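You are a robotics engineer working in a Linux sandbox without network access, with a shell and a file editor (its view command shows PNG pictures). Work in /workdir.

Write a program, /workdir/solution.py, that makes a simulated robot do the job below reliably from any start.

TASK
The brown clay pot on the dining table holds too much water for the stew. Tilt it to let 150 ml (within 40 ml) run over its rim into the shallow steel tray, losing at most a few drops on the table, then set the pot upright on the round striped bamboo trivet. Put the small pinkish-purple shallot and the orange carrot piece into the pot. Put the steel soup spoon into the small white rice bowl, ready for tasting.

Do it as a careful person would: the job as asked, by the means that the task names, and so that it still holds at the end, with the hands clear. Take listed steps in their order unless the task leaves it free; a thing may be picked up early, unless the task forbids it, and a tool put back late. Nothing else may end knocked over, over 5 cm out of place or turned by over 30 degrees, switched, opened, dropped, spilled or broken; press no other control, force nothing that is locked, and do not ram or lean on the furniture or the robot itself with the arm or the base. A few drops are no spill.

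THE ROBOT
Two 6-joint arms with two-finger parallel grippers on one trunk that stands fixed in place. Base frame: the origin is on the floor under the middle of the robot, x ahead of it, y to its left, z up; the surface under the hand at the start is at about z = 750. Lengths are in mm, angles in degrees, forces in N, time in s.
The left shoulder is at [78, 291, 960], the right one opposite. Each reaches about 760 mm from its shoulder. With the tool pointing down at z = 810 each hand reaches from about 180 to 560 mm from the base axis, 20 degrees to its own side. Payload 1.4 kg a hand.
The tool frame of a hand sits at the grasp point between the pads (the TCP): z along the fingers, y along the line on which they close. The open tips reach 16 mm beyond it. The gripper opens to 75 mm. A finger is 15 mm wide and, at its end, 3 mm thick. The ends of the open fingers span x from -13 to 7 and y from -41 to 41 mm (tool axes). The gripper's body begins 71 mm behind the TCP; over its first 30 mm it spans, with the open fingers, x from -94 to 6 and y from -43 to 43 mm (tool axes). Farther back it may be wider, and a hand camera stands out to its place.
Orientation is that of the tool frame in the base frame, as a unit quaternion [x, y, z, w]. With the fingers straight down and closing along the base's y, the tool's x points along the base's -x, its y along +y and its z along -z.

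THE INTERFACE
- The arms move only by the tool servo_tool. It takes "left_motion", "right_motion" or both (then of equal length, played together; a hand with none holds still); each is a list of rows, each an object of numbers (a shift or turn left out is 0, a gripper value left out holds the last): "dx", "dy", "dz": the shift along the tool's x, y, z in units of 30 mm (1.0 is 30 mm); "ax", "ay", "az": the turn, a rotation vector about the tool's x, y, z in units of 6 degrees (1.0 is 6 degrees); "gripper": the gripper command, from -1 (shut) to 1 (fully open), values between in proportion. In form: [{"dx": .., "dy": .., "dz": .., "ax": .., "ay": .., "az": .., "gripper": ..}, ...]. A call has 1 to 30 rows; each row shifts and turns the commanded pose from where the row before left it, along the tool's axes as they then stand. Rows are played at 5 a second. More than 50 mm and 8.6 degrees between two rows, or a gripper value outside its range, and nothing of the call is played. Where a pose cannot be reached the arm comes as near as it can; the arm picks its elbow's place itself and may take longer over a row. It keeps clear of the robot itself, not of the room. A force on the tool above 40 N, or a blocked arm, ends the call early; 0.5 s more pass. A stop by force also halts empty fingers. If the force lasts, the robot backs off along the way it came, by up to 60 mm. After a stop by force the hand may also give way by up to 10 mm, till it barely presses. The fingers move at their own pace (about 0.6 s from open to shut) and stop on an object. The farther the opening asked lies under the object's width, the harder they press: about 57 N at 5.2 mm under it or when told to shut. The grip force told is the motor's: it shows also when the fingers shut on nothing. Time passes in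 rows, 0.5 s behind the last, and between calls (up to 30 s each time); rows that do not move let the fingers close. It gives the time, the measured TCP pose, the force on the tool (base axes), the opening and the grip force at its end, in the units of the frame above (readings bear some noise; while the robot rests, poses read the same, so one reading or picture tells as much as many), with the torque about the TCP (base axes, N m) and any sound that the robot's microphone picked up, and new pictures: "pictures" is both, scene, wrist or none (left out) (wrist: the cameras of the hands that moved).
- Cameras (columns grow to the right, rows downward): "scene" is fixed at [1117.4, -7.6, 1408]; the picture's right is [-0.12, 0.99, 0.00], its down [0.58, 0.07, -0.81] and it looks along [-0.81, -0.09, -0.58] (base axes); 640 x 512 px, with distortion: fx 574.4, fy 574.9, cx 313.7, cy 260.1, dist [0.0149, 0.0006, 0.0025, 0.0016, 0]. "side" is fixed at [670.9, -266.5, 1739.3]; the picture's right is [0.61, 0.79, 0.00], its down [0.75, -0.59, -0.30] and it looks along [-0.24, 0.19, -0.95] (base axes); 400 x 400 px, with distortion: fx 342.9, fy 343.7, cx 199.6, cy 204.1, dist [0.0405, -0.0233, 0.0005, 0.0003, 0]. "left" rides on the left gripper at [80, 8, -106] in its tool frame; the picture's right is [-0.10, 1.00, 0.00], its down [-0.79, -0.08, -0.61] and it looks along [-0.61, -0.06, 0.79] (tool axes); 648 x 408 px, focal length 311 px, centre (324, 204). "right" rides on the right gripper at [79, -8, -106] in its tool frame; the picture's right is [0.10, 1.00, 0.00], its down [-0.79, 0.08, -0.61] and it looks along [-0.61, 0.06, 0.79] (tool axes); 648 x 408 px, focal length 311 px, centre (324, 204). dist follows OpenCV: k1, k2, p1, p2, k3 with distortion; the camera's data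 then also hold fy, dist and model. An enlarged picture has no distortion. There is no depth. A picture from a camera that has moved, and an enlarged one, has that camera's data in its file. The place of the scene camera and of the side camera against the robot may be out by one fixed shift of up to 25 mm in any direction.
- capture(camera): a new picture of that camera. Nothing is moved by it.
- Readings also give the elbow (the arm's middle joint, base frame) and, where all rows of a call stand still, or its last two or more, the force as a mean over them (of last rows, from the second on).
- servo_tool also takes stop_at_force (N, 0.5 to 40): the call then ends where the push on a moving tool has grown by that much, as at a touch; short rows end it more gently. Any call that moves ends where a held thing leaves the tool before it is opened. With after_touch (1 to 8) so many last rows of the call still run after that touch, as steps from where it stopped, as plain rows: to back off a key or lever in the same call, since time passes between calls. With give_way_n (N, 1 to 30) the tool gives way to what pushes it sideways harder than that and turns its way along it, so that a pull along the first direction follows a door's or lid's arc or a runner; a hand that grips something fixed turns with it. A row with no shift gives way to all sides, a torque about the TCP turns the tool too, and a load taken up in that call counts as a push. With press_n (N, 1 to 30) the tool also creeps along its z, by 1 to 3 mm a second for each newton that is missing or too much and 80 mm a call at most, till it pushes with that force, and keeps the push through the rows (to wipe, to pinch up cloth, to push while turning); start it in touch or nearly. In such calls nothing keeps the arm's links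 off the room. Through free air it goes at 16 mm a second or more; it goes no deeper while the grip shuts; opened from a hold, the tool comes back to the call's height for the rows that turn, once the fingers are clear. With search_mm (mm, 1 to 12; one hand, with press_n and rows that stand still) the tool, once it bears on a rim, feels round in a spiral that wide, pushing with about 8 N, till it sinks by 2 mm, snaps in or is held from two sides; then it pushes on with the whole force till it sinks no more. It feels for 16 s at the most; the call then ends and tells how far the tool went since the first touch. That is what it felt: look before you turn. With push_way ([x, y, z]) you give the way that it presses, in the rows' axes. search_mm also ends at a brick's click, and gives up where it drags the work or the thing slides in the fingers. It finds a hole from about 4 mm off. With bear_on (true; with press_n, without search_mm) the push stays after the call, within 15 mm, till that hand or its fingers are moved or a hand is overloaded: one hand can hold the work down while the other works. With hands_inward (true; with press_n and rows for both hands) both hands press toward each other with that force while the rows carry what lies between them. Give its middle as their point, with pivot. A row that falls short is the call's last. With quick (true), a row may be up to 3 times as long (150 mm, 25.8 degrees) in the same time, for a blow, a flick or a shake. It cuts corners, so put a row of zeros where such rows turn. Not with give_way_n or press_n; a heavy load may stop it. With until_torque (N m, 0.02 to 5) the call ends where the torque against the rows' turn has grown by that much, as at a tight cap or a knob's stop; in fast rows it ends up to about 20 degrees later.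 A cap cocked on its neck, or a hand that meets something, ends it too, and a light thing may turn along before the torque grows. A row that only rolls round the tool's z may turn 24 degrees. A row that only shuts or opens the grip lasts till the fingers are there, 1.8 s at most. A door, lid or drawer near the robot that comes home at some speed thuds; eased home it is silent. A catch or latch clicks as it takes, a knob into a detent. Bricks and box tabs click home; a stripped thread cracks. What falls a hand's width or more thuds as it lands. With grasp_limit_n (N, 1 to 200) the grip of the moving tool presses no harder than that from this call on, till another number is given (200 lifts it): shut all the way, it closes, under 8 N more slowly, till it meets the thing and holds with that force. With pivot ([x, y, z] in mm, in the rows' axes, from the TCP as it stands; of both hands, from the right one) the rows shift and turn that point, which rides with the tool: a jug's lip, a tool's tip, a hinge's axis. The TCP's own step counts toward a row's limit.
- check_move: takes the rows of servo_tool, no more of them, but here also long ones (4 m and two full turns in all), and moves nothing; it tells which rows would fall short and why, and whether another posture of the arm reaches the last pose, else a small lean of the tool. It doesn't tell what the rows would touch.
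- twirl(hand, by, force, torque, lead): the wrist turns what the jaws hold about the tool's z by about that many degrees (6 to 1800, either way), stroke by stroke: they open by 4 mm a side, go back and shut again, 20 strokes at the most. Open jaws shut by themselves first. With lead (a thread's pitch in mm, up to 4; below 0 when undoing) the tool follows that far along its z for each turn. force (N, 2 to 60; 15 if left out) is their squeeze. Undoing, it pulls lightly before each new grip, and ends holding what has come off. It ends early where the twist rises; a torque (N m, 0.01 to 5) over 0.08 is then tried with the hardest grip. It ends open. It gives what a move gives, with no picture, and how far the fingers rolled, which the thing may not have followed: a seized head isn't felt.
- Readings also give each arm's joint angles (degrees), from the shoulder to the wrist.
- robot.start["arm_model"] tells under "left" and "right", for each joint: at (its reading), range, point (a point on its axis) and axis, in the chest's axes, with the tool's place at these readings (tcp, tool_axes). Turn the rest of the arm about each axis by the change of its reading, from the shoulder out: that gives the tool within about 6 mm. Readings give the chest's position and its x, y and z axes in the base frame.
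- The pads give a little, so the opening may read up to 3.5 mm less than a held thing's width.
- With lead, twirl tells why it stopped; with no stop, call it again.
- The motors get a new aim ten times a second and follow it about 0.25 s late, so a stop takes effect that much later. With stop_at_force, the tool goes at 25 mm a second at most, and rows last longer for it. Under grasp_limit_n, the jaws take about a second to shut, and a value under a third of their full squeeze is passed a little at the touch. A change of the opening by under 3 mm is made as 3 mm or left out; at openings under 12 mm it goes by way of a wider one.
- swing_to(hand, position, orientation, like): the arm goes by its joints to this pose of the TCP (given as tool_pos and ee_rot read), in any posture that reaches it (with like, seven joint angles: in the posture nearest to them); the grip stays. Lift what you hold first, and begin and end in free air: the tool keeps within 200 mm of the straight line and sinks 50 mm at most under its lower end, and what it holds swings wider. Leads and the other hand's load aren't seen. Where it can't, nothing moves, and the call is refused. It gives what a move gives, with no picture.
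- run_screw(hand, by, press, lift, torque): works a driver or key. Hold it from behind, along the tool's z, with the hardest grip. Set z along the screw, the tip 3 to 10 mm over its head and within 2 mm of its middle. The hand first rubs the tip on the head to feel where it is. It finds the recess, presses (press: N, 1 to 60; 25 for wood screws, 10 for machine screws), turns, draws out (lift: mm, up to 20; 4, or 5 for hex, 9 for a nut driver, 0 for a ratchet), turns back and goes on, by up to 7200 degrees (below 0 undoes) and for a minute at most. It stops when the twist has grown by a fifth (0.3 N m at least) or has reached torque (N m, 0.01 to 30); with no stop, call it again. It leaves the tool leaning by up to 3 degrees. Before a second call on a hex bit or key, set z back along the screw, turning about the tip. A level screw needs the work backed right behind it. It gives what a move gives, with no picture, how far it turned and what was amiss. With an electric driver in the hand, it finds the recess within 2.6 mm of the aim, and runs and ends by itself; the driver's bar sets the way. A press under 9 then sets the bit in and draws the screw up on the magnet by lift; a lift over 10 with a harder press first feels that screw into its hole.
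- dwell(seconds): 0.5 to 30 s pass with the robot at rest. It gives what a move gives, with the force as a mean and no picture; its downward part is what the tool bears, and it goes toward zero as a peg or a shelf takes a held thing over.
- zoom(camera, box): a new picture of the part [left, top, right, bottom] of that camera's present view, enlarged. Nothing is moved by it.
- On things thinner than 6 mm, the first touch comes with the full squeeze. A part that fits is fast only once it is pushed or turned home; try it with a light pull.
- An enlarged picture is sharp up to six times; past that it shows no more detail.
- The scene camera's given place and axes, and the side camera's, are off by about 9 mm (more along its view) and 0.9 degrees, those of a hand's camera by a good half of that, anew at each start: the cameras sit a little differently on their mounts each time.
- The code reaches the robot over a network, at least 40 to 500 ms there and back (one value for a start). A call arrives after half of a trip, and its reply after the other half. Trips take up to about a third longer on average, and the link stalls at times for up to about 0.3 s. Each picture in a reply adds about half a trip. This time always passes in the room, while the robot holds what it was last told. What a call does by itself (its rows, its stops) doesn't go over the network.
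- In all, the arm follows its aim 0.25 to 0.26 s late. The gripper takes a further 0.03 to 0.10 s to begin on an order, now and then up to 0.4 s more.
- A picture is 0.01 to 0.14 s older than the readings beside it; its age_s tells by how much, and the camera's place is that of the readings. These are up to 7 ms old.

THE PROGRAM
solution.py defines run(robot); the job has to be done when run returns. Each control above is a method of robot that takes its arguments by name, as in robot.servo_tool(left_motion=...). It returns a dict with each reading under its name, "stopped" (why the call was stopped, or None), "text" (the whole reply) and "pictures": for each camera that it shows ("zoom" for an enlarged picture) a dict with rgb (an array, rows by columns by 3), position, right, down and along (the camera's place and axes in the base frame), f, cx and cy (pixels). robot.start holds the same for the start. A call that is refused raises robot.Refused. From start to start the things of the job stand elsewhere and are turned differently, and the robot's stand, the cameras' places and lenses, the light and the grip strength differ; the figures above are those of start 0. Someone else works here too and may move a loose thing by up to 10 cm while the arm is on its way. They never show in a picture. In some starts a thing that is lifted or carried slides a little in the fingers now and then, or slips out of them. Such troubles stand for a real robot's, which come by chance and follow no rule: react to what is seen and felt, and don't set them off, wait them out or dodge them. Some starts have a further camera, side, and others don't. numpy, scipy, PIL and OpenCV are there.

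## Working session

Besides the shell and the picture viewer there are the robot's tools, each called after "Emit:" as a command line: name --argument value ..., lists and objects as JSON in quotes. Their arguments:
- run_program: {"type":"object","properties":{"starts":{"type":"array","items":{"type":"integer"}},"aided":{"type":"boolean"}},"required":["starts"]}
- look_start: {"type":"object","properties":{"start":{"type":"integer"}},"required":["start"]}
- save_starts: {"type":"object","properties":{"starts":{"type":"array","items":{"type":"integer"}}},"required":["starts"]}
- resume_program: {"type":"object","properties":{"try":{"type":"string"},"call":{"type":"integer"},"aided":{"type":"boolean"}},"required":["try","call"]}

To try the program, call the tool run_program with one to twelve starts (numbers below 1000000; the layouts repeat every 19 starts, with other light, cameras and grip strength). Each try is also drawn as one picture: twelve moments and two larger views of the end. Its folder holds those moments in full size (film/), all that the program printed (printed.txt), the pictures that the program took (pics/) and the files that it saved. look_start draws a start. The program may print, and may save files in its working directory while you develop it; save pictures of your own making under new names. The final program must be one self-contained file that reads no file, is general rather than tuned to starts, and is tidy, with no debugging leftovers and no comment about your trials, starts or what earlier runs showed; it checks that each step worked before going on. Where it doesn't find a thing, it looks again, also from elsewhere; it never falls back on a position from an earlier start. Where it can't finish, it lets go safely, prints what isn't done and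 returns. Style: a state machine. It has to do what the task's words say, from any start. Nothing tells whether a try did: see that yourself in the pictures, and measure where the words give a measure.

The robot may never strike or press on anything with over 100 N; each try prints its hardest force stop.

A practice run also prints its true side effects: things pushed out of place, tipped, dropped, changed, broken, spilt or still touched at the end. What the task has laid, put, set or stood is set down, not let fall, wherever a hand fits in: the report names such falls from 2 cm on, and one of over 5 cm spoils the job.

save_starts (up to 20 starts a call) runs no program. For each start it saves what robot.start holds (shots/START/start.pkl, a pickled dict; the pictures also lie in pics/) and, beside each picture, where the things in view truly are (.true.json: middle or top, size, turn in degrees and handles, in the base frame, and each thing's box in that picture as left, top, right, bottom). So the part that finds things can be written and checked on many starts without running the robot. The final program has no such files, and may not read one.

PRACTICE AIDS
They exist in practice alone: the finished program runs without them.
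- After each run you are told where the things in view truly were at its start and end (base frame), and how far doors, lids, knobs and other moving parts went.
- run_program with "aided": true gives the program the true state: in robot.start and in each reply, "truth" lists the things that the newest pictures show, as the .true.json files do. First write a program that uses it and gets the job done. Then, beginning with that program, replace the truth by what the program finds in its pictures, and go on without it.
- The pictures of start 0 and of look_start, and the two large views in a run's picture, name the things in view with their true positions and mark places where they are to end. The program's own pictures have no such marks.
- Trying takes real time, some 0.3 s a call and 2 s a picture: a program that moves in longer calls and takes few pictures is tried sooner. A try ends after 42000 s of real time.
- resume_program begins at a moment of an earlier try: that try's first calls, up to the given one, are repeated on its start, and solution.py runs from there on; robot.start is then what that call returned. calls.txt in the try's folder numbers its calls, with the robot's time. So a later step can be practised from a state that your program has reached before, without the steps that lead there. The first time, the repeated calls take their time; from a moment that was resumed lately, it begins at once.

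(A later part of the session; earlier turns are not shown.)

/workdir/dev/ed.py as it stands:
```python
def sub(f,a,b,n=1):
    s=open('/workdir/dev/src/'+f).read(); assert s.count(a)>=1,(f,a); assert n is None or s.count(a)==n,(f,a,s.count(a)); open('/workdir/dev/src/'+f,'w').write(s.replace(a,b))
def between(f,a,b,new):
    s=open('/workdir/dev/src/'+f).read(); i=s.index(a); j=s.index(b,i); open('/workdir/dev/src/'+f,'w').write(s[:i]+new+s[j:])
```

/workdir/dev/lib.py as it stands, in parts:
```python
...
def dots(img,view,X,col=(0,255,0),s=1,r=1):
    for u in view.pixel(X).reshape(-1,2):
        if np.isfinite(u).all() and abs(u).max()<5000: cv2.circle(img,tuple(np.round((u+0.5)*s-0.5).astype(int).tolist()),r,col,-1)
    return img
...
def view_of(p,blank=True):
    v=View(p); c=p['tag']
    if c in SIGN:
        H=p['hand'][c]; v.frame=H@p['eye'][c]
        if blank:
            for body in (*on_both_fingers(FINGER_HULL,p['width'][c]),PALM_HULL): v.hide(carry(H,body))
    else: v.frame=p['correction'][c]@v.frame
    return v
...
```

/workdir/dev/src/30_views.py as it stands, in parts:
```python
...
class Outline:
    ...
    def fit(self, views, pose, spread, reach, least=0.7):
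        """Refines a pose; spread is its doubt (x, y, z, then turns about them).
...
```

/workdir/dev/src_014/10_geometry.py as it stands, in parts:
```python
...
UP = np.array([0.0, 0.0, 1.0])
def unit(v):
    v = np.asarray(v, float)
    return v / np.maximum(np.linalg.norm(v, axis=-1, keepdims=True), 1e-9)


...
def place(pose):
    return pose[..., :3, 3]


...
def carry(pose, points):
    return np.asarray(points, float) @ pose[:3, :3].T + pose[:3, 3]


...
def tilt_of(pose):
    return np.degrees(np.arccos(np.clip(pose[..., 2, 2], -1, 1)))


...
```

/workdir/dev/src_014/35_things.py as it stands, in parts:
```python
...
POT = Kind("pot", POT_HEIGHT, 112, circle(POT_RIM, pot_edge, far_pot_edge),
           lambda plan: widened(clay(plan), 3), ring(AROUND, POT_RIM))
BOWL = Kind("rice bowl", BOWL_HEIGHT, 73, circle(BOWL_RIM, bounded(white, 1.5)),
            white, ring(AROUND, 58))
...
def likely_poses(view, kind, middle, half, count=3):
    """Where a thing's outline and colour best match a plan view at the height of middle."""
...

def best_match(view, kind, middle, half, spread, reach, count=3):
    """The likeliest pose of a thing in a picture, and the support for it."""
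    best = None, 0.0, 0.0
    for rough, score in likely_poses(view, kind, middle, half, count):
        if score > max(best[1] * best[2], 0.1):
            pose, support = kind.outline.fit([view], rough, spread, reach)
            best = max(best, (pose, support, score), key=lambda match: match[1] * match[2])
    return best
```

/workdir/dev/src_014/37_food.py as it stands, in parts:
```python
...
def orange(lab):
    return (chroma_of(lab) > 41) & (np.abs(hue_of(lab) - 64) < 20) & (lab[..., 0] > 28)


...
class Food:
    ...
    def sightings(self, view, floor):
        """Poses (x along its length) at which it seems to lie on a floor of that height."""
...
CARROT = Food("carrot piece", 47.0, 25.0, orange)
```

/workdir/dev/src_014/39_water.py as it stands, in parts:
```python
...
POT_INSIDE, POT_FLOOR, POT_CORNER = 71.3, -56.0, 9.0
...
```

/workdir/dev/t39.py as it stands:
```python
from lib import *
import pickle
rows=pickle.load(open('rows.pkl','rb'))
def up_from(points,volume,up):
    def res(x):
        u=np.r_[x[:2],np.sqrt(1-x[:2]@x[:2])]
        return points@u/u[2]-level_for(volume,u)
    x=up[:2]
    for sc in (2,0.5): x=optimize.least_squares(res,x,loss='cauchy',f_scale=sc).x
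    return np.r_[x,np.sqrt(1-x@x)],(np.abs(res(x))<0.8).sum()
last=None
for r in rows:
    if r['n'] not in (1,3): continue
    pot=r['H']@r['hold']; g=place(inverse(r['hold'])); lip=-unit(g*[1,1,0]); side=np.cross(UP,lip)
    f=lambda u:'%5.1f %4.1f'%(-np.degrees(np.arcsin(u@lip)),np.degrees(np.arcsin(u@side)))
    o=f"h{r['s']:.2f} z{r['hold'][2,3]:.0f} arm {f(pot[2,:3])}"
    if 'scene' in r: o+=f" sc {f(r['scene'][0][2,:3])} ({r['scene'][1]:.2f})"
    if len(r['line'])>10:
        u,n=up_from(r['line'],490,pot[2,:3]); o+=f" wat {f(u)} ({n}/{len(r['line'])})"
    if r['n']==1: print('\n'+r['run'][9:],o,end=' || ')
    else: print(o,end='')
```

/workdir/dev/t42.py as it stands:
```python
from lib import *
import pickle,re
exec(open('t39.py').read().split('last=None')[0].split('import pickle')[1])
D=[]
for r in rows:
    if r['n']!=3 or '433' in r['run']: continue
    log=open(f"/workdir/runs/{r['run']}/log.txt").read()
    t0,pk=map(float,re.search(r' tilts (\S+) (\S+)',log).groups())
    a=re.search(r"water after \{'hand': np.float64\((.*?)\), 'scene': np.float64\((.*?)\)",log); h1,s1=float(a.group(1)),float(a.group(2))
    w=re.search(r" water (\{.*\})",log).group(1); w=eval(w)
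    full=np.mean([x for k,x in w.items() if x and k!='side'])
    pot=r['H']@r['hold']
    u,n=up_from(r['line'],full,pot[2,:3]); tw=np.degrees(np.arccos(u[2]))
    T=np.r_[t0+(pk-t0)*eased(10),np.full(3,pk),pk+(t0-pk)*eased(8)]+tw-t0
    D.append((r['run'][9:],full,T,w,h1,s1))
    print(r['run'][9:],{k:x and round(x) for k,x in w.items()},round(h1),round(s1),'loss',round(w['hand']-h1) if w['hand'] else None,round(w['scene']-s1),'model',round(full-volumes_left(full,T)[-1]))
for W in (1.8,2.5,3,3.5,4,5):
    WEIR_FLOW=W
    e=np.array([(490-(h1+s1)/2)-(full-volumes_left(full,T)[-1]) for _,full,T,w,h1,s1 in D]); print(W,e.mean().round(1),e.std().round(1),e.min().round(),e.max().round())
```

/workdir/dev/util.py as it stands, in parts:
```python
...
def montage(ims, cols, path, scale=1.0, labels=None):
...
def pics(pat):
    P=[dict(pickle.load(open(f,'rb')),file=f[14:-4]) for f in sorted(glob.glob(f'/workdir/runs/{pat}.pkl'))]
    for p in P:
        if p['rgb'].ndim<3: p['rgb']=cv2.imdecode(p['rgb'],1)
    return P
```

```bash
cd /workdir/dev; sed -i 's/    WEIR_FLOW=W/    import lib; lib.WEIR_FLOW=W/' t42.py; python3 t42.py | tail -6; grep -v -e '   \. ' -e truth ../runs/014_start429/log.txt | cut -c1-170 | sed -n 1,140p | grep -v -e zoomed -e ' moved '
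```

```text
1.8 11.4 8.8 -11.0 24.0
2.5 -4.4 8.9 -27.0 9.0
3 -12.0 8.9 -35.0 1.0
3.5 -17.9 9.0 -40.0 -5.0
4 -22.6 9.0 -45.0 -9.0
5 -29.6 9.1 -52.0 -16.0
0.0 #0 STATE survey
7.4 #17 STATE take_pot
7.4 #19 pot plan 0.26
21.0 #21 look pot [569.8  20.  817.3] 0.45 0.53
23.5 #25 look pot [571.5  22.6 814.4] 0.44 0.53
25.8 #29 look pot [570.5  19.4 821.5] 0.47 0.57
28.2 #33 look pot [572.7  24.  816.7] 0.45 0.56
28.2 #35 TROUBLE the hand's camera does not show the thing where it should be
28.2 #35 STATE recover
28.2 #35 STATE take_pot
28.2 #37 pot plan 0.27
31.6 #39 look pot [571.8  21.7 815.4] 0.45 0.58
33.9 #43 look pot [572.2  21.1 815.1] 0.45 0.59
36.3 #47 look pot [572.8  20.5 814.6] 0.46 0.58
38.6 #51 look pot [571.8  22.7 814.7] 0.42 0.50
38.6 #53 TROUBLE the hand's camera does not show the thing where it should be
38.6 #53 STATE recover
38.6 #53 STATE take_pot
38.6 #55 pot plan 0.27
41.9 #57 look pot [571.5  20.2 814.7] 0.47 0.56
44.3 #61 look pot [570.   20.1 818.4] 0.43 0.54
46.6 #65 look pot [573.   21.2 814.2] 0.45 0.58
49.0 #69 look pot [572.   22.6 814.5] 0.46 0.57
49.0 #71 TROUBLE the hand's camera does not show the thing where it should be
49.0 #71 STATE recover
49.0 #71 STATE take_pot
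49.0 #73 pot plan 0.27
52.4 #75 look pot [572.7  20.  815.4] 0.45 0.54
54.8 #79 look pot [570.9  23.8 816. ] 0.45 0.57
57.2 #83 look pot [572.3  20.4 815.5] 0.44 0.53
59.6 #87 look pot [571.4  22.4 815.8] 0.44 0.58
59.6 #89 TROUBLE the hand's camera does not show the thing where it should be
59.6 #89 STATE recover
59.6 #89 STATE take_pot
59.6 #91 pot plan 0.27
62.9 #93 look pot [573.4  19.2 815.8] 0.46 0.59
65.3 #97 look pot [571.4  22.4 815.7] 0.44 0.53
67.7 #101 look pot [572.3  19.2 815.2] 0.45 0.59
70.0 #105 look pot [572.9  21.8 816.3] 0.43 0.55
70.0 #107 TROUBLE the hand's camera does not show the thing where it should be
70.0 #107 STATE recover
70.0 #107 STATE take_pot
70.0 #109 pot plan 0.27
73.4 #111 look pot [572.3  20.7 813.8] 0.46 0.56
75.7 #115 look pot [572.6  21.3 815. ] 0.46 0.57
78.1 #119 look pot [572.7  19.9 814.7] 0.46 0.56
80.4 #123 look pot [571.4  23.4 814.8] 0.43 0.52
80.4 #125 TROUBLE the hand's camera does not show the thing where it should be
80.4 #125 STATE recover
80.4 #125 STATE take_pot
80.4 #127 pot plan 0.27
83.8 #129 look pot [569.5  12.4 831.6] 0.95 0.61
83.8 #129 align right [-7.1 -3.  21.6] 6.40
85.4 #131 look pot [566.4  -5.9 808.3] 0.96 0.63
85.4 #131 align right [-0.5 -0.  -1.7] 1.60
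85.4 #132 room scene [-26.6  -8.3   0.4] 0.10 0.85
85.4 #132 water {'scene': np.float64(486.3537389124792), 'side': np.float64(514.6287733177514), 'hand': np.float64(495.50869410682554)}
88.7 #134 at rim [ 0.4 -0.6  0.2] 0.54
90.8 #135 closed 2.70
90.8 #135 STATE lift_pot
94.3 #136 STOPPED stopped in row 11 (right hand): the arm was blocked; the commanded pose is now the measured one time_s: 94.3
left_tool_pos: [232.9, 504.6, 996.3]
left_ee_rot: [-0.421, 0.903, 0.036, 0.081]
left_wrist_force: [1.0, 0.9, 0.1]
left_torque: [-0.01, -0.01, 0.02]
left_width: 75.0
left_grip_force: 0.2
left_joint angles: [-49.9, -0.6, 0.0, 100.6, 69.8, 89.8, 0.1]
left_elbow: [71.1, 312.9, 1224.1]
right
95.3 #137 TROUBLE the right arm was stopped: stopped in row 11 (right hand): the arm was blocked; the commanded pose is now the measured one
95.3 #137 STATE give_up
```

```bash
cd /workdir/dev; python3 - <<'EOF'
from ed import *
between('35_things.py','def best_match(','@@END' if False else 'def best_match(','')
s=open('src/35_things.py').read()
i=s.index('def best_match(')
s=s[:i]+'''def best_match(view, kind, middle, half, spread, reach):
    """The likeliest pose of a thing in a picture, the support for its outline, and its match's score."""
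    best = None, 0.0, 0.0
    for rise in (0.0, spread[2], -spread[2]):
        for rough, score in likely_poses(view, kind, middle + rise * UP, half):
            if score > max(best[1] * best[2], 0.1):
                pose, support = kind.outline.fit([view], rough, spread, reach)
                best = max(best, (pose, support, score), key=lambda match: match[1] * match[2])
        if best[1] > 0.85:
            break
    return best
'''
open('src/35_things.py','w').write(s)
EOF
cat > t43.py <<'EOF'
from lib import *
import time
for pat,kind in (('014_start429/p0[0-9]*right',POT),('014_start433/p1[0-9]*right',BOWL)):
  for p in pics(pat):
    if kind.name not in p['things']: continue
    v=view_of(p); near=p['things'][kind.name]; t=time.time()
    pose,s,sc=best_match(v,kind,place(near),(120,120),[15,15,15,4,4,0],16)
    print(p['file'],p['held'],pose if pose is None else place(pose)-place(near),pose is None or round(tilt_of(pose),1),round(s,2),round(sc,2),round(time.time()-t,1))
EOF
python3 t43.py
```

```text
014_start429/p021_right None [28.35 28.84 19.91] 7.6 0.92 0.36 0.1
014_start429/p025_right None [27.82 29.23 21.21] 7.5 0.86 0.35 0.1
014_start429/p029_right None [29.   29.36 21.86] 7.7 0.93 0.41 0.1
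014_start429/p033_right None [29.16 30.49 23.77] 7.9 0.86 0.4 0.1
014_start429/p039_right None [28.89 29.46 21.26] 7.7 0.9 0.4 0.1
014_start429/p043_right None [29.31 28.81 21.11] 7.6 0.92 0.38 0.1
014_start429/p047_right None [29.32 28.5  20.7 ] 7.6 0.92 0.38 0.1
014_start429/p051_right None [28.58 29.01 21.37] 7.7 0.86 0.35 0.1
014_start429/p057_right None [28.26 29.1  19.99] 7.5 0.93 0.38 0.1
014_start429/p061_right None [28.8  28.84 20.86] 7.7 0.89 0.37 0.1
014_start429/p065_right None [29.64 28.67 20.82] 7.6 0.93 0.39 0.1
014_start429/p069_right None [28.5  29.17 21.31] 7.6 0.89 0.38 0.1
014_start429/p075_right None [29.65 27.38 21.67] 7.6 0.89 0.37 0.1
014_start429/p079_right None [28.54 30.17 22.38] 7.7 0.87 0.38 0.1
014_start429/p083_right None [29.76 27.46 21.74] 7.7 0.87 0.38 0.1
014_start429/p087_right None [28.57 29.9  22.11] 7.7 0.92 0.39 0.1
014_start429/p093_right None [30.13 27.59 21.38] 7.7 0.93 0.41 0.1
014_start429/p097_right None [28.72 29.92 21.47] 7.8 0.88 0.37 0.1
014_start433/p139_right None [-142.73   20.53   -5.71] 14.5 0.11 0.11 0.0
014_start433/p145_right spoon [119.18 -33.68   6.4 ] 1.6 0.62 0.29 0.2
014_start433/p149_right spoon [ 21.2  -36.65   4.28] 1.7 0.48 0.33 0.2
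014_start433/p153_right spoon [ 5.32  1.41 -0.53] 1.4 0.33 0.33 0.2
014_start433/p157_right spoon [ -8.79 -14.85   1.66] 0.7 0.32 0.33 0.2
014_start433/p162_right spoon [-36.45  80.25  -7.56] 4.0 0.38 0.3 0.2
014_start433/p166_right spoon [-49.62 123.71 -15.48] 1.4 0.55 0.43 0.2
014_start433/p170_right spoon [-50.16 121.91 -15.54] 1.3 0.55 0.44 0.2
014_start433/p174_right spoon [-49.   117.69 -14.83] 1.3 0.53 0.44 0.2
014_start433/p179_right spoon [-49.82 124.71 -15.7 ] 1.2 0.59 0.45 0.2
014_start433/p183_right spoon [-49.02 125.79 -16.46] 1.2 0.59 0.46 0.2
014_start433/p187_right spoon [-49.92 128.8  -16.49] 1.4 0.58 0.44 0.2
014_start433/p191_right spoon [-48.18 125.98 -15.98] 1.3 0.59 0.44 0.2
014_start433/p196_right spoon [-50.26 119.01 -15.22] 1.1 0.56 0.46 0.2
```

```bash
cd /workdir/dev; grep -v -e '   \. ' -e truth ../runs/014_start433/log.txt | cut -c1-190 | awk '/STATE take_spoon/{f=1} f' | head -70; cat > t44.py <<'EOF'
from lib import *
P=pics('014_start433/p1[4-6][0-9]_right')[:6]
ims=[]
for p in P:
    im=p['rgb'].copy(); v=view_of(p); dots(im,v,carry(p['things']['rice bowl'],BOWL.outline.points),(255,0,0))
    pose,s,sc=best_match(v,BOWL,place(p['things']['rice bowl']),(120,120),[15,15,15,4,4,0],16)
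    if pose is not None: dots(im,v,carry(pose,BOWL.outline.points))
    ims.append(im)
montage(ims,3,'../view/a.png',0.7,labels=[p['file'][-10:] for p in P])
EOF
python3 t44.py
```

```text
136.0 #133 STATE take_spoon
136.0 #135 zoomed scene spoon [251.1 -51.8 758.7] -31.39 0.75 0.98
140.2 #136 moved left 15 short [-0.2  0.3 -0.  -0.1 -0.1 -0.2] miss [-0.3  1.1 -1.3] q [-49.   2.  98.  72.  89.   3.]
149.2 #138 moved right 39 short [-0.4 -0.3 -0.   0.3 -0.3 -0.3] miss [ 1.  -0.8  2. ] q [  38.   21.  113.   54.   60. -113.]
149.2 #139 look spoon [250.5 -57.3 759.1] 0.91 0.77
150.9 #140 moved right 5 short [-0.1  0.  -0.2  0.3 -0.1 -0.1] miss [-0.2 -0.1  0.5] q [  43.   24.  123.   37.   59. -107.]
152.4 #141 moved right 5 short [-0.2  0.   0.2 -0.1 -0.3 -0.4] miss [-0.4 -0.7 -0.5] q [  45.   27.  124.   32.   59. -104.]
154.2 #142 closed 10.00
155.9 #143 moved right 6 short [-0.1 -0.   0.1 -0.4  0.3  0.2] miss [ 1.4 -0.6 -0.9] q [  37.   20.  114.   54.   60. -113.]
155.9 #143 STATE lay_spoon
159.1 #144 moved right 13 short [ 0.   0.4 -0.4  0.2 -0.5  0. ] miss [-1.   1.1 -1.1] q [ 37.  56.  64.  19.  38. -45.]
159.1 #145 look rice bowl [589.4 207.1 814.2] 0.57 0.29
159.1 #147 zoomed scene rice bowl [467.5 194.8 812. ] -0.00 0.73 0.91
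160.6 #148 moved right 2 short [ 0.1 -0.8  0.   0.   0.3  0. ] miss [0.8 1.5 7.6] q [ 39.  50.  79.   1.  46. -32.]
160.6 #149 look rice bowl [480.4 178.4 814.6] 0.36 0.33
160.6 #151 zoomed scene rice bowl [467.3 194.8 811.7] 0.00 0.72 0.90
162.0 #152 moved right 2 short [-0.   0.   0.1 -0.7 -0.2  0.3] miss [0.5 1.2 1.2] q [ 42.  45.  89. -10.  56. -22.]
162.0 #153 look rice bowl [473.3 193.8 813.7] 0.32 0.33
162.0 #155 zoomed scene rice bowl [467.4 194.8 811.8] -0.00 0.77 0.93
163.4 #156 moved right 2 short [ 0.  -0.1  0.2 -0.3 -0.1  0.1] miss [-0.2  0.4  1. ] q [ 45.  42.  95. -17.  66. -14.]
163.4 #157 look rice bowl [458.4 180.4 814.7] 0.33 0.33
163.4 #159 zoomed scene rice bowl [467.5 194.8 812. ] 0.00 0.76 0.93
163.4 #159 TROUBLE the hand's camera does not show the thing where it should be
163.4 #159 STATE recover
164.6 #160 STATE lay_spoon
165.6 #161 moved right 2 short [ 0.  -0.1 -0.3  0.6  0.2 -0.3] miss [ 0.6 -0.4  1. ] q [ 48.  40. 100. -22.  77.  -6.]
165.6 #162 look rice bowl [472.8 196.3 813.7] 0.33 0.30
165.6 #164 zoomed scene rice bowl [467.5 194.8 812. ] -0.00 0.79 0.94
167.0 #165 moved right 2 short [ 0.1  0.  -0.   0.1  0.3  0.2] miss [-0.2  0.1 -0.1] q [ 52.  40. 100. -23.  89.   1.]
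167.0 #166 look rice bowl [420.6 215.1 814.6] 0.44 0.33
167.0 #168 zoomed scene rice bowl [467.6 194.8 812.1] 0.00 0.79 0.95
168.3 #169 moved right 2 short [-0.1 -0.  -0.1  0.  -0.2 -0.3] miss [ 0.7 -0.2  0.5] q [ 52.  40. 100. -23.  89.   1.]
168.3 #170 look rice bowl [418.9 214.6 813.9] 0.44 0.34
168.3 #172 zoomed scene rice bowl [467.6 194.8 812.1] 0.00 0.78 0.94
169.7 #173 moved right 2 short [ 0.   0.  -0.  -0.4  0.   0.2] miss [0.5 1.3 1.4] q [ 52.  40. 100. -22.  89.   1.]
169.7 #174 look rice bowl [420.1 214.1 813.7] 0.44 0.33
169.7 #176 zoomed scene rice bowl [467.6 194.8 812.1] 0.00 0.78 0.94
169.7 #176 TROUBLE the hand's camera does not show the thing where it should be
169.7 #176 STATE recover
170.9 #177 STATE lay_spoon
171.9 #178 moved right 2 short [-0.   0.   0.1 -0.1  0.1 -0. ] miss [ 0.2 -0.7 -0.8] q [ 52.  40. 100. -23.  89.   1.]
171.9 #179 look rice bowl [419.7 215.4 814.5] 0.44 0.36
171.9 #181 zoomed scene rice bowl [467.5 194.9 812.1] -0.00 0.79 0.94
173.3 #182 moved right 2 short [ 0.  -0.   0.1  0.  -0.  -0.2] miss [-0.6 -0.4 -0.8] q [ 52.  40. 100. -23.  89.   1.]
173.3 #183 look rice bowl [420.2 215.  814.8] 0.44 0.33
173.3 #185 zoomed scene rice bowl [467.5 194.9 812.1] -0.00 0.80 0.94
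174.7 #186 moved right 2 short [-0.1  0.  -0.   0.3 -0.4  0.2] miss [-0.4 -0.6 -1. ] q [ 52.  40. 100. -23.  89.   1.]
174.7 #187 look rice bowl [420.4 214.9 814.5] 0.44 0.33
174.7 #189 zoomed scene rice bowl [467.6 194.8 812.1] 0.00 0.78 0.94
176.2 #190 moved right 2 short [ 0.2  0.1  0.  -0.3  0.4 -0.1] miss [-0.1  0.8  0.1] q [ 52.  39. 100. -23.  89.   1.]
176.2 #191 look rice bowl [420.7 215.1 814.2] 0.42 0.34
176.2 #193 zoomed scene rice bowl [467.5 194.9 812.1] -0.00 0.80 0.94
176.2 #193 TROUBLE the hand's camera does not show the thing where it should be
176.2 #193 STATE recover
177.3 #194 STATE lay_spoon
178.3 #195 moved right 2 short [-0.1  0.   0.1 -0.3 -0.4 -0.1] miss [0.5 0.1 0. ] q [ 52.  40. 100. -23.  89.   1.]
178.3 #196 look rice bowl [419.  214.1 814.3] 0.45 0.34
178.3 #198 zoomed scene rice bowl [467.6 194.8 812.1] 0.00 0.78 0.94
179.7 #199 moved right 2 short [ 0.1 -0.   0.   0.3  0.4 -0. ] miss [-0.5 -0.6 -0.9] q [ 52.  40. 100. -23.  89.   1.]
179.7 #200 look rice bowl [420.5 215.8 813.8] 0.43 0.35
179.7 #202 zoomed scene rice bowl [467.5 194.9 812.1] -0.00 0.79 0.95
181.1 #203 moved right 2 short [-0.1 -0.   0.1 -0.3 -0.1 -0. ] miss [ 1.2 -0.2  0.8] q [ 52.  40. 100. -23.  89.   1.]
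181.1 #204 look rice bowl [418.7 215.3 813.4] 0.42 0.34
181.1 #206 zoomed scene rice bowl [467.6 194.8 812.1] 0.00 0.78 0.94
182.5 #207 moved right 2 short [ 0.2  0.1 -0.1  0.1  0.1  0.1] miss [-0.9  0.9 -0.2] q [ 52.  40. 100. -23.  89.   1.]
182.5 #208 look rice bowl [420.7 213.9 813.8] 0.42 0.35
182.5 #210 zoomed scene rice bowl [467.5 194.9 812.1] -0.00 0.79 0.94
182.5 #210 TROUBLE the hand's camera does not show the thing where it should be
182.5 #210 STATE recover
183.7 #211 STATE lay_spoon
```

View /workdir/view/a.png

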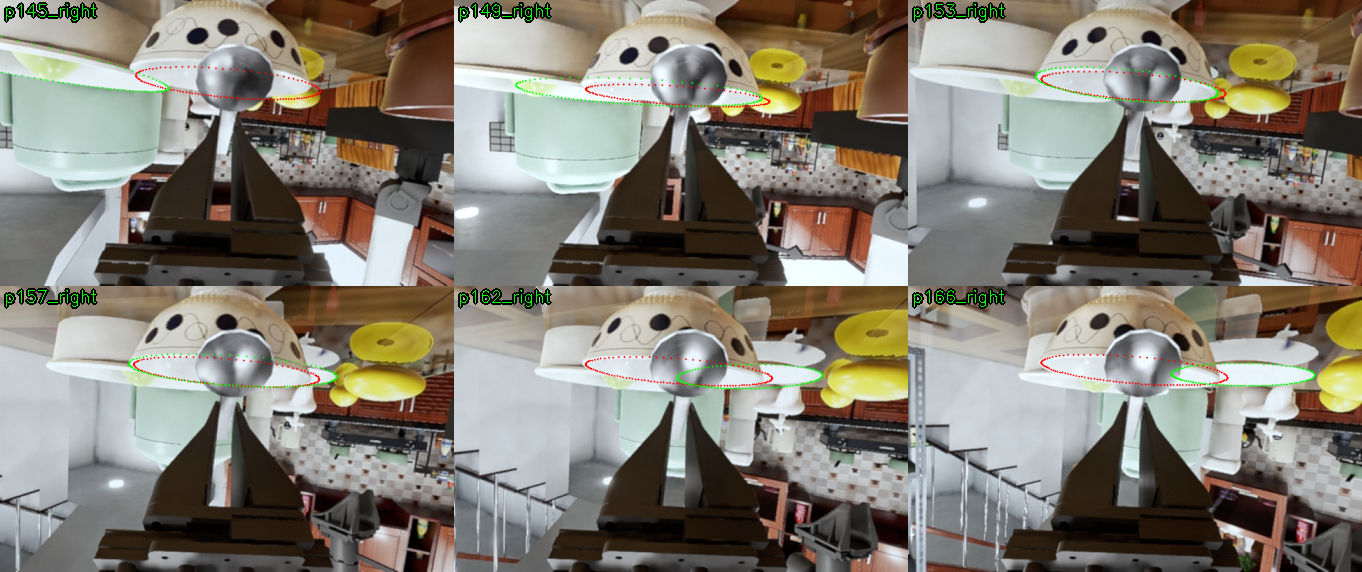

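```bash
cd /workdir/dev; cat t20.py; grep -h -e 'look rice bowl' -e 'STATE lay_spoon' -e 'STATE check_spoon' ../runs/01[024]_*/log.txt | awk '/lay_spoon/{f=1} /check_spoon/{f=0} f' | grep look | awk '{print $(NF-1)}' | sort | uniq -c | tr '\n' ';'; cat > t45.py <<'EOF'
from lib import *
for d in sorted(glob.glob('/workdir/runs/01[024]_*')):
    run=d.split('/')[-1]
    P=[p for p in pics(run+'/p[01][0-9][0-9]_[lr]*') if p['held']=='spoon'][:1]
    for p in P:
        v=view_of(p); b=p['things']['rice bowl']; e=place(v.frame)-place(b)
        pose,s,sc=best_match(v,BOWL,place(b),(120,120),[15,15,15,4,4,0],16)
        print(run[4:],p['tag'],'elev %.0f dist %.0f  s %.2f sc %.2f'%(np.degrees(np.arcsin(unit(e)[2])),np.linalg.norm(e),s,sc),'tilt %.0f'%(180-tilt_of(p['hand'][p['tag']])))
EOF
python3 t45.py
```

```text
from lib import *
import time
class R: pass
for s in range(19):
    r=R(); r.start=load(s); T=truth(s)
    arms=[Arm(r,sd) for sd in ('right','left')]
    th={k:true_pose(T[n],k) for n,k in KINDS.items()}
    t=time.time(); arm,grip,lip=plan_pot_grip(arms,th,True); t1=time.time()-t
    lean=180-tilt_of(grip); oth=without(th,POT)
    m=pour_merits(arm,grip,lip,oth)
    pots=on_trivet(th[TRIVET]); sm=stand_merits(arm,pots,grip,without(oth,TRIVET))
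    A=raised(th[POT],33); B=pouring(th[TRAY],YAWS[m.argmax()],lip,0.); 
    t=time.time(); w1=plan_carry(arm,A,B,grip,oth); t2=time.time()-t
    if sm.max()>FEASIBLE: C=raised(pots[sm.argmax()],25); rel=''
    else:
        C=plan_pot_rest(arm,arms[1],grip,oth,place(th[POT])); a2,g2,_=plan_pot_grip(arms,{**th,POT:C},False); rel=f'RELAY {place(C)} {a2.side} {stand_merits(a2,pots,g2,without(oth,TRIVET)).max():.2f}'; C=raised(C,33)
    w2=plan_carry(arm,B,C,grip,oth)
    print(s,arm.side[0],f'ln {lean:.0f} lip {lip:.0f} lee {arm.leeway(th[POT]@grip):.0f} pour {m.max():.2f} rel {wrap(YAWS[m.argmax()]-yaw_of(th[TRAY]),180):.0f} stand {sm.max():.2f} rows {len(w1)} {len(w2)} t {t1:.1f} {t2:.1f}',rel,end=' | ')
    c0=place(th[POT]); th[POT]=pots[sm.argmax()]
    arms[1].joints=joints_for('left',plan_vantage(arms[1],place(th[BOWL])-40*UP,115.,th)[2])
    items={F:shift(T[F.name]['centre'])@spin('z',T[F.name]['yaw']) for F in (SHALLOT,CARROT)}
    for F in (SHALLOT,CARROT):
        g,w=plan_food_grip(arms[1],F,items,th); fb=finger_body(food_opening(F))
        print(f'{w:.2f} z{g[:2,2].round(2)} in {min(room_in_bowl(g@shift([0,0,-b]),fb,th[BOWL]) for b in (20,35,50)):.0f}/{room_in_bowl(g,fb,th[BOWL]):.0f} lee {min(arms[1].leeway(g),arms[1].leeway(backed(g))):.0f}',end=' ')
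        d,w=plan_food_drop(arms[1],F,items,th); items[F]=d; print(f'drop {w:.2f}',end=' ')
    a,g=plan_spoon_grip(arms,th); oth=without(th,SPOON); lay=plan_spoon_lay(a,g,oth)[1]
    print('|',a.side[0],f'{180-tilt_of(g):.0f} {g[2,1]:.2f} {spoon_take_merits(a,th[SPOON],g,oth):.2f} {lay:.2f}',end=' ')
    if lay<FEASIBLE:
        t=time.time(); th[SPOON]=plan_spoon_rest(a,arms[1],g,oth,c0); a,g=plan_spoon_grip(arms,th); print(place(th[SPOON]),a.side,f'{spoon_take_merits(a,th[SPOON],g,oth):.2f} {plan_spoon_lay(a,g,oth)[1]:.2f} t {time.time()-t:.1f}',end='')
    print()
      1 0.32;      3 0.33;      1 0.36;      2 0.40;      1 0.41;      5 0.42;      4 0.43;      6 0.44;      3 0.45;      1 0.46;      1 0.57;      1 0.83;      1 0.84;      1 0.85;      2 0.88;      2 0.89;      3 0.90;      2 0.91;      6 0.93;      2 0.94;      2 0.95;      2 0.96;      3 0.97;      1 0.98;      2 0.99;start381 left elev 80 dist 216  s 0.96 sc 0.56 tilt 21
start382 left elev 42 dist 192  s 0.90 sc 0.63 tilt 29
start385 left elev 79 dist 215  s 0.98 sc 0.58 tilt 21
start387 left elev 34 dist 180  s 0.89 sc 0.59 tilt 37
start388 left elev 22 dist 182  s 0.88 sc 0.69 tilt 44
start392 left elev 80 dist 207  s 0.93 sc 0.57 tilt 21
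start395 left elev 80 dist 222  s 0.99 sc 0.58 tilt 21
start401 left elev 45 dist 180  s 0.89 sc 0.51 tilt 29
start402 left elev 33 dist 184  s 0.94 sc 0.65 tilt 37
start404 left elev 32 dist 189  s 0.92 sc 0.68 tilt 36
start405 left elev 78 dist 200  s 0.89 sc 0.54 tilt 22
start406 left elev 32 dist 180  s 0.93 sc 0.69 tilt 37
start413 left elev 45 dist 178  s 0.83 sc 0.49 tilt 30
start414 left elev 73 dist 211  s 0.91 sc 0.54 tilt 14
start415 left elev 44 dist 178  s 0.90 sc 0.53 tilt 29
start418 left elev 79 dist 198  s 0.93 sc 0.58 tilt 21
start419 left elev 76 dist 209  s 0.97 sc 0.57 tilt 22
start422 left elev 81 dist 212  s 0.84 sc 0.50 tilt 21
start426 left elev 23 dist 169  s 0.88 sc 0.65 tilt 45
start427 left elev 43 dist 187  s 0.93 sc 0.56 tilt 29
start428 left elev 30 dist 189  s 0.84 sc 0.71 tilt 37
start430 left elev 76 dist 221  s 0.96 sc 0.56 tilt 22
start431 left elev 81 dist 203  s 0.91 sc 0.52 tilt 21
start433 right elev 8 dist 189  s 0.62 sc 0.29 tilt 59
start435 left elev 43 dist 185  s 0.95 sc 0.62 tilt 29
start436 left elev 42 dist 189  s 0.96 sc 0.60 tilt 29
```

```bash
cd /workdir/dev; grep -v truth ../runs/014_start429/log.txt | awk '/#129 look/{f=1} f' | cut -c1-200 | head -60; grep -n -A3 -E '^ *13[4-9]' ../runs/014_start429/calls.txt | cut -c1-300 | head -30
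```

```text
83.8 #129 look pot [569.5  12.4 831.6] 0.95 0.61
83.8 #129 align right [-7.1 -3.  21.6] 6.40
85.4 #130    . right [494.9 -36.2 881. ] F [-3.6 -2.7  0.6] w 34.20 0.10 
85.4 #130 moved right 2 short [-0.2 -0.1  0.4 -0.4 -0.2  0. ] miss [ 0.3 -0.6 -1. ] q [ 28.  44.  68.  51.  68. -66.]
85.4 #131 look pot [566.4  -5.9 808.3] 0.96 0.63
85.4 #131 align right [-0.5 -0.  -1.7] 1.60
85.4 #132 room scene [-26.6  -8.3   0.4] 0.10 0.85
85.4 #132 water {'scene': np.float64(486.3537389124792), 'side': np.float64(514.6287733177514), 'hand': np.float64(495.50869410682554)}
88.7 #133    . right [490.7   1.1 801.8] F [-2.9 -1.7 -0.1] w 34.20 0.00 
88.7 #133 moved right 9 short [ 0.1  0.1 -0.3 -0.1  0.2  0.1] miss [1.5 0.9 0.4] q [ 32.  52.  71.  38.  68. -62.]
88.7 #134 at rim [ 0.4 -0.6  0.2] 0.54
90.8 #135    . right [498.5   6.5 803.3] F [-3.3 -2.5  0. ] w 2.70 53.10 
90.8 #135 closed 2.70
90.8 #135 STATE lift_pot
94.3 #136 STOPPED stopped in row 11 (right hand): the arm was blocked; the commanded pose is now the measured one time_s: 94.3
left_tool_pos: [232.9, 504.6, 996.3]
left_ee_rot: [-0.421, 0.903, 0.036, 0.081]
left_wrist_force: [1.0, 0.9, 0.1]
left_torque: [-0.01, -0.01, 0.02]
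left_width: 75.0
left_grip_force: 0.2
left_joint angles: [-49.9, -0.6, 0.0, 100.6, 69.8, 89.8, 0.1]
left_elbow: [71.1, 312.9, 1224.1]
right
94.3 #136    . right [492.7   4.8 806.3] F [-1.9 -1.4 -1. ] w 2.90 53.00 [stops so far: 1 stopped in row 11 (right hand): the arm was blocked; the commanded pose is now the measured one]
95.3 #137 TROUBLE the right arm was stopped: stopped in row 11 (right hand): the arm was blocked; the commanded pose is now the measured one
95.3 #137 STATE give_up
95.3 #139 zoomed scene spoon [364.   43.3 758.2] -5.78 0.75 1.00
95.3 #139 carry [40 -54.67] -0.05
100.1 #140    . right [513.4  68.4 841.1] F [-3.6 -3.7 -9.8] w 2.70 53.10 [stops so far: 1]
100.1 #140 moved right 14 short [-0.   0.4 -0.5  1.5 -0.1  0.3] miss [-3.2 -2.6 -2. ] q [39. 56. 56. 34. 90. -3.]
100.1 #141 hold [ -4.3 -70.2 -12.2] [ 4.  -0.5  0. ] 0.50 2.70
100.1 #142 room scene [-4.9  3.9 -6.3] 5.09 0.83
100.1 #142 align right [-0.9  0.6  6.3] 0.80
100.1 #142 watch [560.4  -3.5 807. ] 5.04 {'scene': 480, 'hand': 507} None
104.6 #143    . right [516.7  69.9 806.3] F [-2.9 -4.1  1.1] w 2.70 52.60 [stops so far: 1]
104.6 #143 moved right 15 short [-0.1 -0.2  0.7 -0.6  1.  -0.1] miss [ 1.9 -3.  -1.3] q [40. 62. 54. 32. 94. -4.]
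105.8 #144    . right [518.4  68.5 806.6] F [-3.4 -3.   1.4] w 33.60 0.00 [stops so far: 1]
107.7 #145    . right [488.   47.4 877.6] F [ 6.   5.2 -0.5] w 33.60 0.10 [stops so far: 1]
107.7 #145 moved right 6 short [ 0.1 -0.9  0.5 -0.5 -0.1 -0.1] miss [0.3 1.9 5.6] q [41. 48. 63. 38. 95. -4.]
107.7 #145 STATE put_down_here
113.8 #146    . right [ 216.3 -528.  1005.3] F [ 2.4 -1.9  2.6] w 33.60 0.10 [stops so far: 1]
113.8 #146 moved right 27 short [ 0.1  0.4  0.  -0.1  0.3  0.6] miss [ 0.2 -0.7 -1.8] q [-54.  -5. 104.  64.  90.  -7.]
134:134 89.0 s capture
135:135 90.8 s servo_tool
136:136 94.3 s servo_tool
137:137 95.3 s swing_to
138:138 95.5 s capture
139:139 96.2 s zoom
140-140 100.1 s servo_tool
141-141 100.3 s capture
142-142 100.7 s zoom
```

```bash
cd /workdir/dev; for r in ../runs/01[024]_*; do echo $(basename $r) $(grep -v truth $r/log.txt | awk '/STATE lift_pot/{f=1} f' | grep -m1 ' moved' | cut -c1-150) $(grep -v truth $r/log.txt | awk '/STATE lift_pot/{f=1} f' | grep -m1 -o 'F \[.*\] w'); done; grep -v truth ../runs/014_start433/log.txt | awk '/STATE lift_pot/{f=1} f' | cut -c1-200 | head -30
```

```text
010_start381 23.3 #27 moved right 11 short [-0.1 -1.5 0.4 0.2 -0.1 -0.2] miss [ 1. 0.4 11. ] q [ 40. 52. 71. 32. 111. 38.] F [ 5.6 4.9 -11.7] w
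010_start382 50.8 #37 moved right 11 short [-0.1 -0.9 1.5 -0.6 -0.2 -0.4] miss [-0.7 -1.4 1.6] q [ 27. 69. 38. 42. 67. -25.] F [-9.5 -4.3 -9.9] w
010_start383 24.8 #29 moved right 11 short [-0. -1.3 0.2 0.1 -0.4 -0.1] miss [ 1.2 2.3 10.8] q [ 39. 56. 61. 49. 75. -52.] F [ 7.6 4.9 -10.6] w
010_start385 27.7 #25 moved right 11 short [-0.1 -1. -0.2 -0.3 -0.4 0. ] miss [4.3 2.5 8.7] q [28. 44. 83. 36. 91. 5.] F [ -0.1 0.5 -13.1] w
010_start387 37.1 #25 moved right 11 short [-0. 0.1 -1.9 1.5 -0.1 0.3] miss [2.3 2.4 8.3] q [ 40. 62. 52. 33. 104. 16.] F [ -2.3 -3.2 -11.7] w
010_start388 27.2 #27 moved right 11 short [-0.1 -0.4 -0.8 0.8 -0.1 -0.3] miss [1.4 0.7 6.6] q [ 55. 53. 65. 49. 108. 49.] F [ 0. -0.6 -12.5] w
010_start392 29.5 #31 moved right 11 short [ 0.1 -0.7 -0.6 -0. -0.2 -0. ] miss [3.1 4.7 8.7] q [ 41. 44. 84. 36. 71. -48.] F [ 4.8 4.6 -11.5] w
010_start395 23.7 #25 moved right 11 short [-0.1 -1.4 0.3 0.3 0. 0. ] miss [ 0.6 -0.4 9. ] q [ 32. 46. 80. 42. 71. -66.] F [ 6. 3.2 -11.8] w
012_start401 26.7 #25 moved right 11 short [-0.1 -1.3 0.1 0.9 -0.2 0. ] miss [-0.7 -0.3 10. ] q [ 39. 52. 69. 42. 73. -52.] F [ 8. 6.4 -11.7] w
012_start402 28.2 #25 moved right 11 short [ 0. -1.1 -0.2 0.3 -0.3 -0.2] miss [ 1.3 2.4 10.5] q [ 39. 56. 61. 49. 74. -52.] F [ 7.9 6.3 -12.6] w
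012_start404 29.6 #25 moved right 11 short [-0.1 -0.8 -0.6 0.3 -0. -0.1] miss [4.2 1.8 9. ] q [29. 43. 85. 35. 92. 7.] F [ 1.4 1. -12.2] w
012_start405 33.5 #25 moved right 11 short [ 0.1 -0.8 -0.4 -0.1 0.5 -0.3] miss [4.3 1.3 9.3] q [23. 62. 49. 49. 86. -0.] F [ -5.9 -2.2 -12.3] w
012_start406 25.8 #25 moved right 11 short [ 0. -1.2 0. -0.4 -0.1 -0.5] miss [ 3.9 2.4 11. ] q [ 29. 47. 82. 26. 111. 40.] F [ 6.2 3.2 -12.9] w
012_start413 24.7 #27 moved right 11 short [-0.1 -0.8 0.1 0.8 -0.3 0.1] miss [-1.5 -1.3 4.4] q [ 42. 31. 104. 17. 102. 31.] F [ 0. 0.2 -13.7] w
012_start414 32.9 #34 moved right 11 short [0.2 0.5 0.5 1.1 0.4 0.2] miss [-7.2 -2.5 -8.9] q [ 23. 72. 27. 52. 70. -31.] F [-11.6 -4.5 -9.3] w
012_start415 24.5 #29 moved right 11 short [-0. -1.1 0.1 0.4 0.5 -0.6] miss [ 1.1 -1.7 7.9] q [ 34. 39. 96. 11. 102. 31.] F [ 4.1 3.3 -13.3] w
014_start418 24.6 #25 moved right 11 short [ 0.1 -1. -0.4 1. -0.5 0.2] miss [-1.2 1.7 9.3] q [ 37. 49. 73. 39. 80. -43.] F [ 1.3 1. -13.5] w
014_start419 24.8 #25 moved right 11 short [-0.2 -1.8 0.9 -0.2 -0.4 -0.4] miss [ 1.2 0.4 12.1] q [ 38. 57. 60. 44. 104. 39.] F [ 4.4 5.1 -11.3] w
014_start422 29.1 #25 moved right 11 short [ 0. -0.8 -0. 0.3 -0. -0. ] miss [0.6 0.5 6.7] q [25. 59. 55. 46. 94. 12.] F [ 5.3 3.6 -12.5] w
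014_start426 34.0 #27 moved right 11 short [-0. -0.5 -0.2 1.1 -0.4 0.2] miss [-1.8 -0.2 3.1] q [ 42. 26. 112. 18. 105. 36.] F [ 0.8 1.3 -13.3] w
014_start427 29.5 #28 moved right 11 short [ 0.1 -0.5 -0.5 0.1 0.7 0.2] miss [3.6 1.7 6.2] q [ 42. 38. 98. 12. 72. -29.] F [ 5.9 4.7 -12.2] w
014_start428 28.0 #25 moved right 11 short [ 0. -0.8 -0.4 0.9 -0.5 0.3] miss [-0.6 1.8 7.4] q [ 32. 44. 81. 36. 104. 42.] F [ 2.5 2.3 -12.2] w
014_start429 100.1 #140 moved right 14 short [-0. 0.4 -0.5 1.5 -0.1 0.3] miss [-3.2 -2.6 -2. ] q [39. 56. 56. 34. 90. -3.] F [-1.9 -1.4 -1. ] w
014_start430 31.8 #29 moved right 11 short [ 0. -0.7 -0.8 0.7 0.2 -0.1] miss [2.6 2.1 8.5] q [ 43. 45. 82. 35. 73. -42.] F [ 4. 2.7 -12.7] w
014_start431 23.9 #25 moved right 11 short [ 0.2 -1.3 -0.3 0.5 -0. 0.3] miss [ 1.6 2.7 12.2] q [27. 58. 58. 44. 95. 21.] F [ 0.7 1.1 -12.6] w
014_start433 23.5 #26 moved right 11 short [-0. 0.6 -1.7 1.8 -0.3 -0.2] miss [-1.5 -0. 2.1] q [ 23. 67. 40. 48. 76. -25.] F [-11.1 -4.2 -10.9] w
014_start435 22.8 #25 moved right 11 short [-0. 0.3 -1.2 0.9 -0.1 0.1] miss [0.8 0.3 3.2] q [ 26. 68. 36. 62. 75. -38.] F [-9.4 -4. -9.4] w
014_start436 25.9 #25 moved right 11 short [ 0. -0.8 0. 0.9 -0. 0.2] miss [-2. -1.1 5. ] q [ 39. 35. 97. 29. 73. -49.] F [ 4.4 2.9 -11.6] w
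20.8 #25 STATE lift_pot
23.5 #26    . right [587.3 -56.2 818.2] F [-11.1  -4.2 -10.9] w 5.20 54.40 
23.5 #26 moved right 11 short [-0.   0.6 -1.7  1.8 -0.3 -0.2] miss [-1.5 -0.   2.1] q [ 23.  67.  40.  48.  76. -25.]
23.5 #27 hold [ -6.2  69.8 -14.3] [-2.2  2.8 -0. ] 0.57 5.20
23.5 #28 room scene [-0.9  2.6 -1.1] 1.39 0.76
23.5 #28 align right [-0.1  0.2  1.1] 0.00
23.5 #28 watch [537.2 -18.1 797.6] 1.41 {'scene': 481, 'hand': 535} None
26.0 #29 STOPPED stopped in row 6 (right hand): the held thing left the tool; the commanded pose is now the measured one time_s: 26.0
left_tool_pos: [232.2, 506.4, 996.3]
left_ee_rot: [-0.419, 0.903, 0.039, 0.081]
left_wrist_force: [0.5, 0.2, -0.5]
left_torque: [0.0, -0.01, 0.0]
left_width: 75.0
left_grip_force: 0.0
left_joint angles: [-50.0, -0.6, 0.0, 100.6, 69.7, 90.1, -0.2]
left_elbow: [71.1, 313.2, 1224.0]
right_
26.0 #29    . right [601.1 -38.9 886. ] F [-0.1 -1.   0.4] w 0.00 40.50 [stopped in row 6 (right hand): the held thing left the tool; the commanded pose is now the measured one]
26.8 #30 TROUBLE the right arm was stopped: stopped in row 6 (right hand): the held thing left the tool; the commanded pose is now the measured one
26.8 #30 STATE recover
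27.5 #31    . right [613.9 -20.5 937.1] F [9.2 3.1 1.6] w 0.00 40.70 
27.5 #31 TROUBLE the pot has slipped out of the fingers
27.5 #31 STATE recover
27.5 #31 STATE survey
33.3 #32    . right [ 230.5 -519.1 1000. ] F [ 3.4 -3.7  2.1] w 0.00 40.90 
33.3 #32 moved right 26 short [-0.1  0.1 -0.2 -0.1 -0.  -0. ] miss [ 0.4 -1.   0.1] q [-53.  -1. 101.  67.  88.  -3.]
33.3 #34 zoomed scene tray [ 455.6 -346.4  763. ] 151.82 0.75 0.97
33.3 #36 zoomed scene trivet [241.1 138.4 757.6] -0.00 0.70 0.82
33.3 #38 zoomed scene rice bowl [470.9 193.2 812. ] -0.00 0.86 1.00
33.3 #40 zoomed scene pot [542.  -15.1 809.9] 0.00 0.78 1.00
```

```bash
cd /workdir/dev; for s in 419 430; do grep -v -e '   \. ' -e truth -e zoomed ../runs/014_start$s/log.txt | cut -c1-150 | grep -B9 -A16 'TROUBLE the carrot' | grep -v moved; echo; done
```

```text
151.3 #121 STATE check_food
151.3 #122 look pot [309.8 299.1 818. ] 0.98 0.57
151.3 #122 align left [ 0.2  0.2 -0. ] 0.10
151.3 #122 in pot []
153.3 #124 look pot [309.2 299.9 817.4] 0.98 0.55
153.3 #124 align left [ 1.7  0.1 -0.6] 8.30
153.3 #124 in pot []
153.3 #124 TROUBLE the carrot piece is not to be seen in the pot
153.3 #124 STATE recover
153.3 #124 STATE spot_food
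157.8 #128 look rice bowl [518.4 294.2 812.7] 1.00 0.68
157.8 #128 align left [-1.7 -0.4 -0.3] 4.30
157.8 #128 foods {'shallot': array([337.4, 300.4, 775.8])}
157.8 #128 STATE seek_food
160.4 #130 look pot [310.9 300.  818.3] 1.00 0.55
160.4 #130 align left [ 1.6 -1.5  0.3] 10.00
160.4 #130 in pot [[-21.3  -2.1 -43.5]]
160.4 #130 STATE take_spoon
166.4 #134 look spoon [298.1  52.  762.1] 0.98 0.81

144.1 #107 STATE check_food
144.1 #108 look pot [326.8 245.2 817.5] 1.01 0.56
144.1 #108 align left [ 0.4 -0.2 -0.5] 0.10
144.1 #108 in pot []
146.3 #110 look pot [327.4 245.  816.3] 0.90 0.58
146.3 #110 align left [ 0.6 -1.1 -1.7] 4.90
146.3 #110 in pot []
146.3 #110 TROUBLE the carrot piece is not to be seen in the pot
146.3 #110 STATE recover
146.3 #110 STATE spot_food
151.2 #114 look rice bowl [518.3 242.5 815.5] 1.00 0.64
151.2 #114 align left [-1.5  0.4  2.5] 3.90
151.2 #114 foods {'shallot': array([355.6, 246. , 775.8])}
151.2 #114 STATE seek_food
154.0 #116 look pot [328.8 244.3 819.1] 0.90 0.58
154.0 #116 align left [ 2.1 -0.2  1.1] 8.80
154.0 #116 in pot [[-16.6   1.9 -43.5]]
154.0 #116 STATE take_spoon
160.2 #120 look spoon [305.   53.2 763.1] 0.93 0.76
```

```bash
cd /workdir/dev; cat > t46.py <<'EOF'
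from lib import *
ims=[];L=[]
for pat in ('014_start419/p12[24]_left','014_start419/p130_left','014_start430/p108_left','014_start430/p11[06]_left'):
    for p in pics(pat):
        v=view_of(p); im=p['rgb'].copy(); m=orange(v.lab)
        cs,_=cv2.findContours(m.astype(np.uint8),cv2.RETR_LIST,cv2.CHAIN_APPROX_NONE); cv2.drawContours(im,cs,-1,(0,255,0),1)
        ims.append(im); L.append(p['file'][6:]+' %d'%len(CARROT.sightings(v,818+POT_FLOOR)))
montage(ims,3,'../view/a.png',0.8,labels=L)
EOF
python3 t46.py
```

```text
(no output)
```

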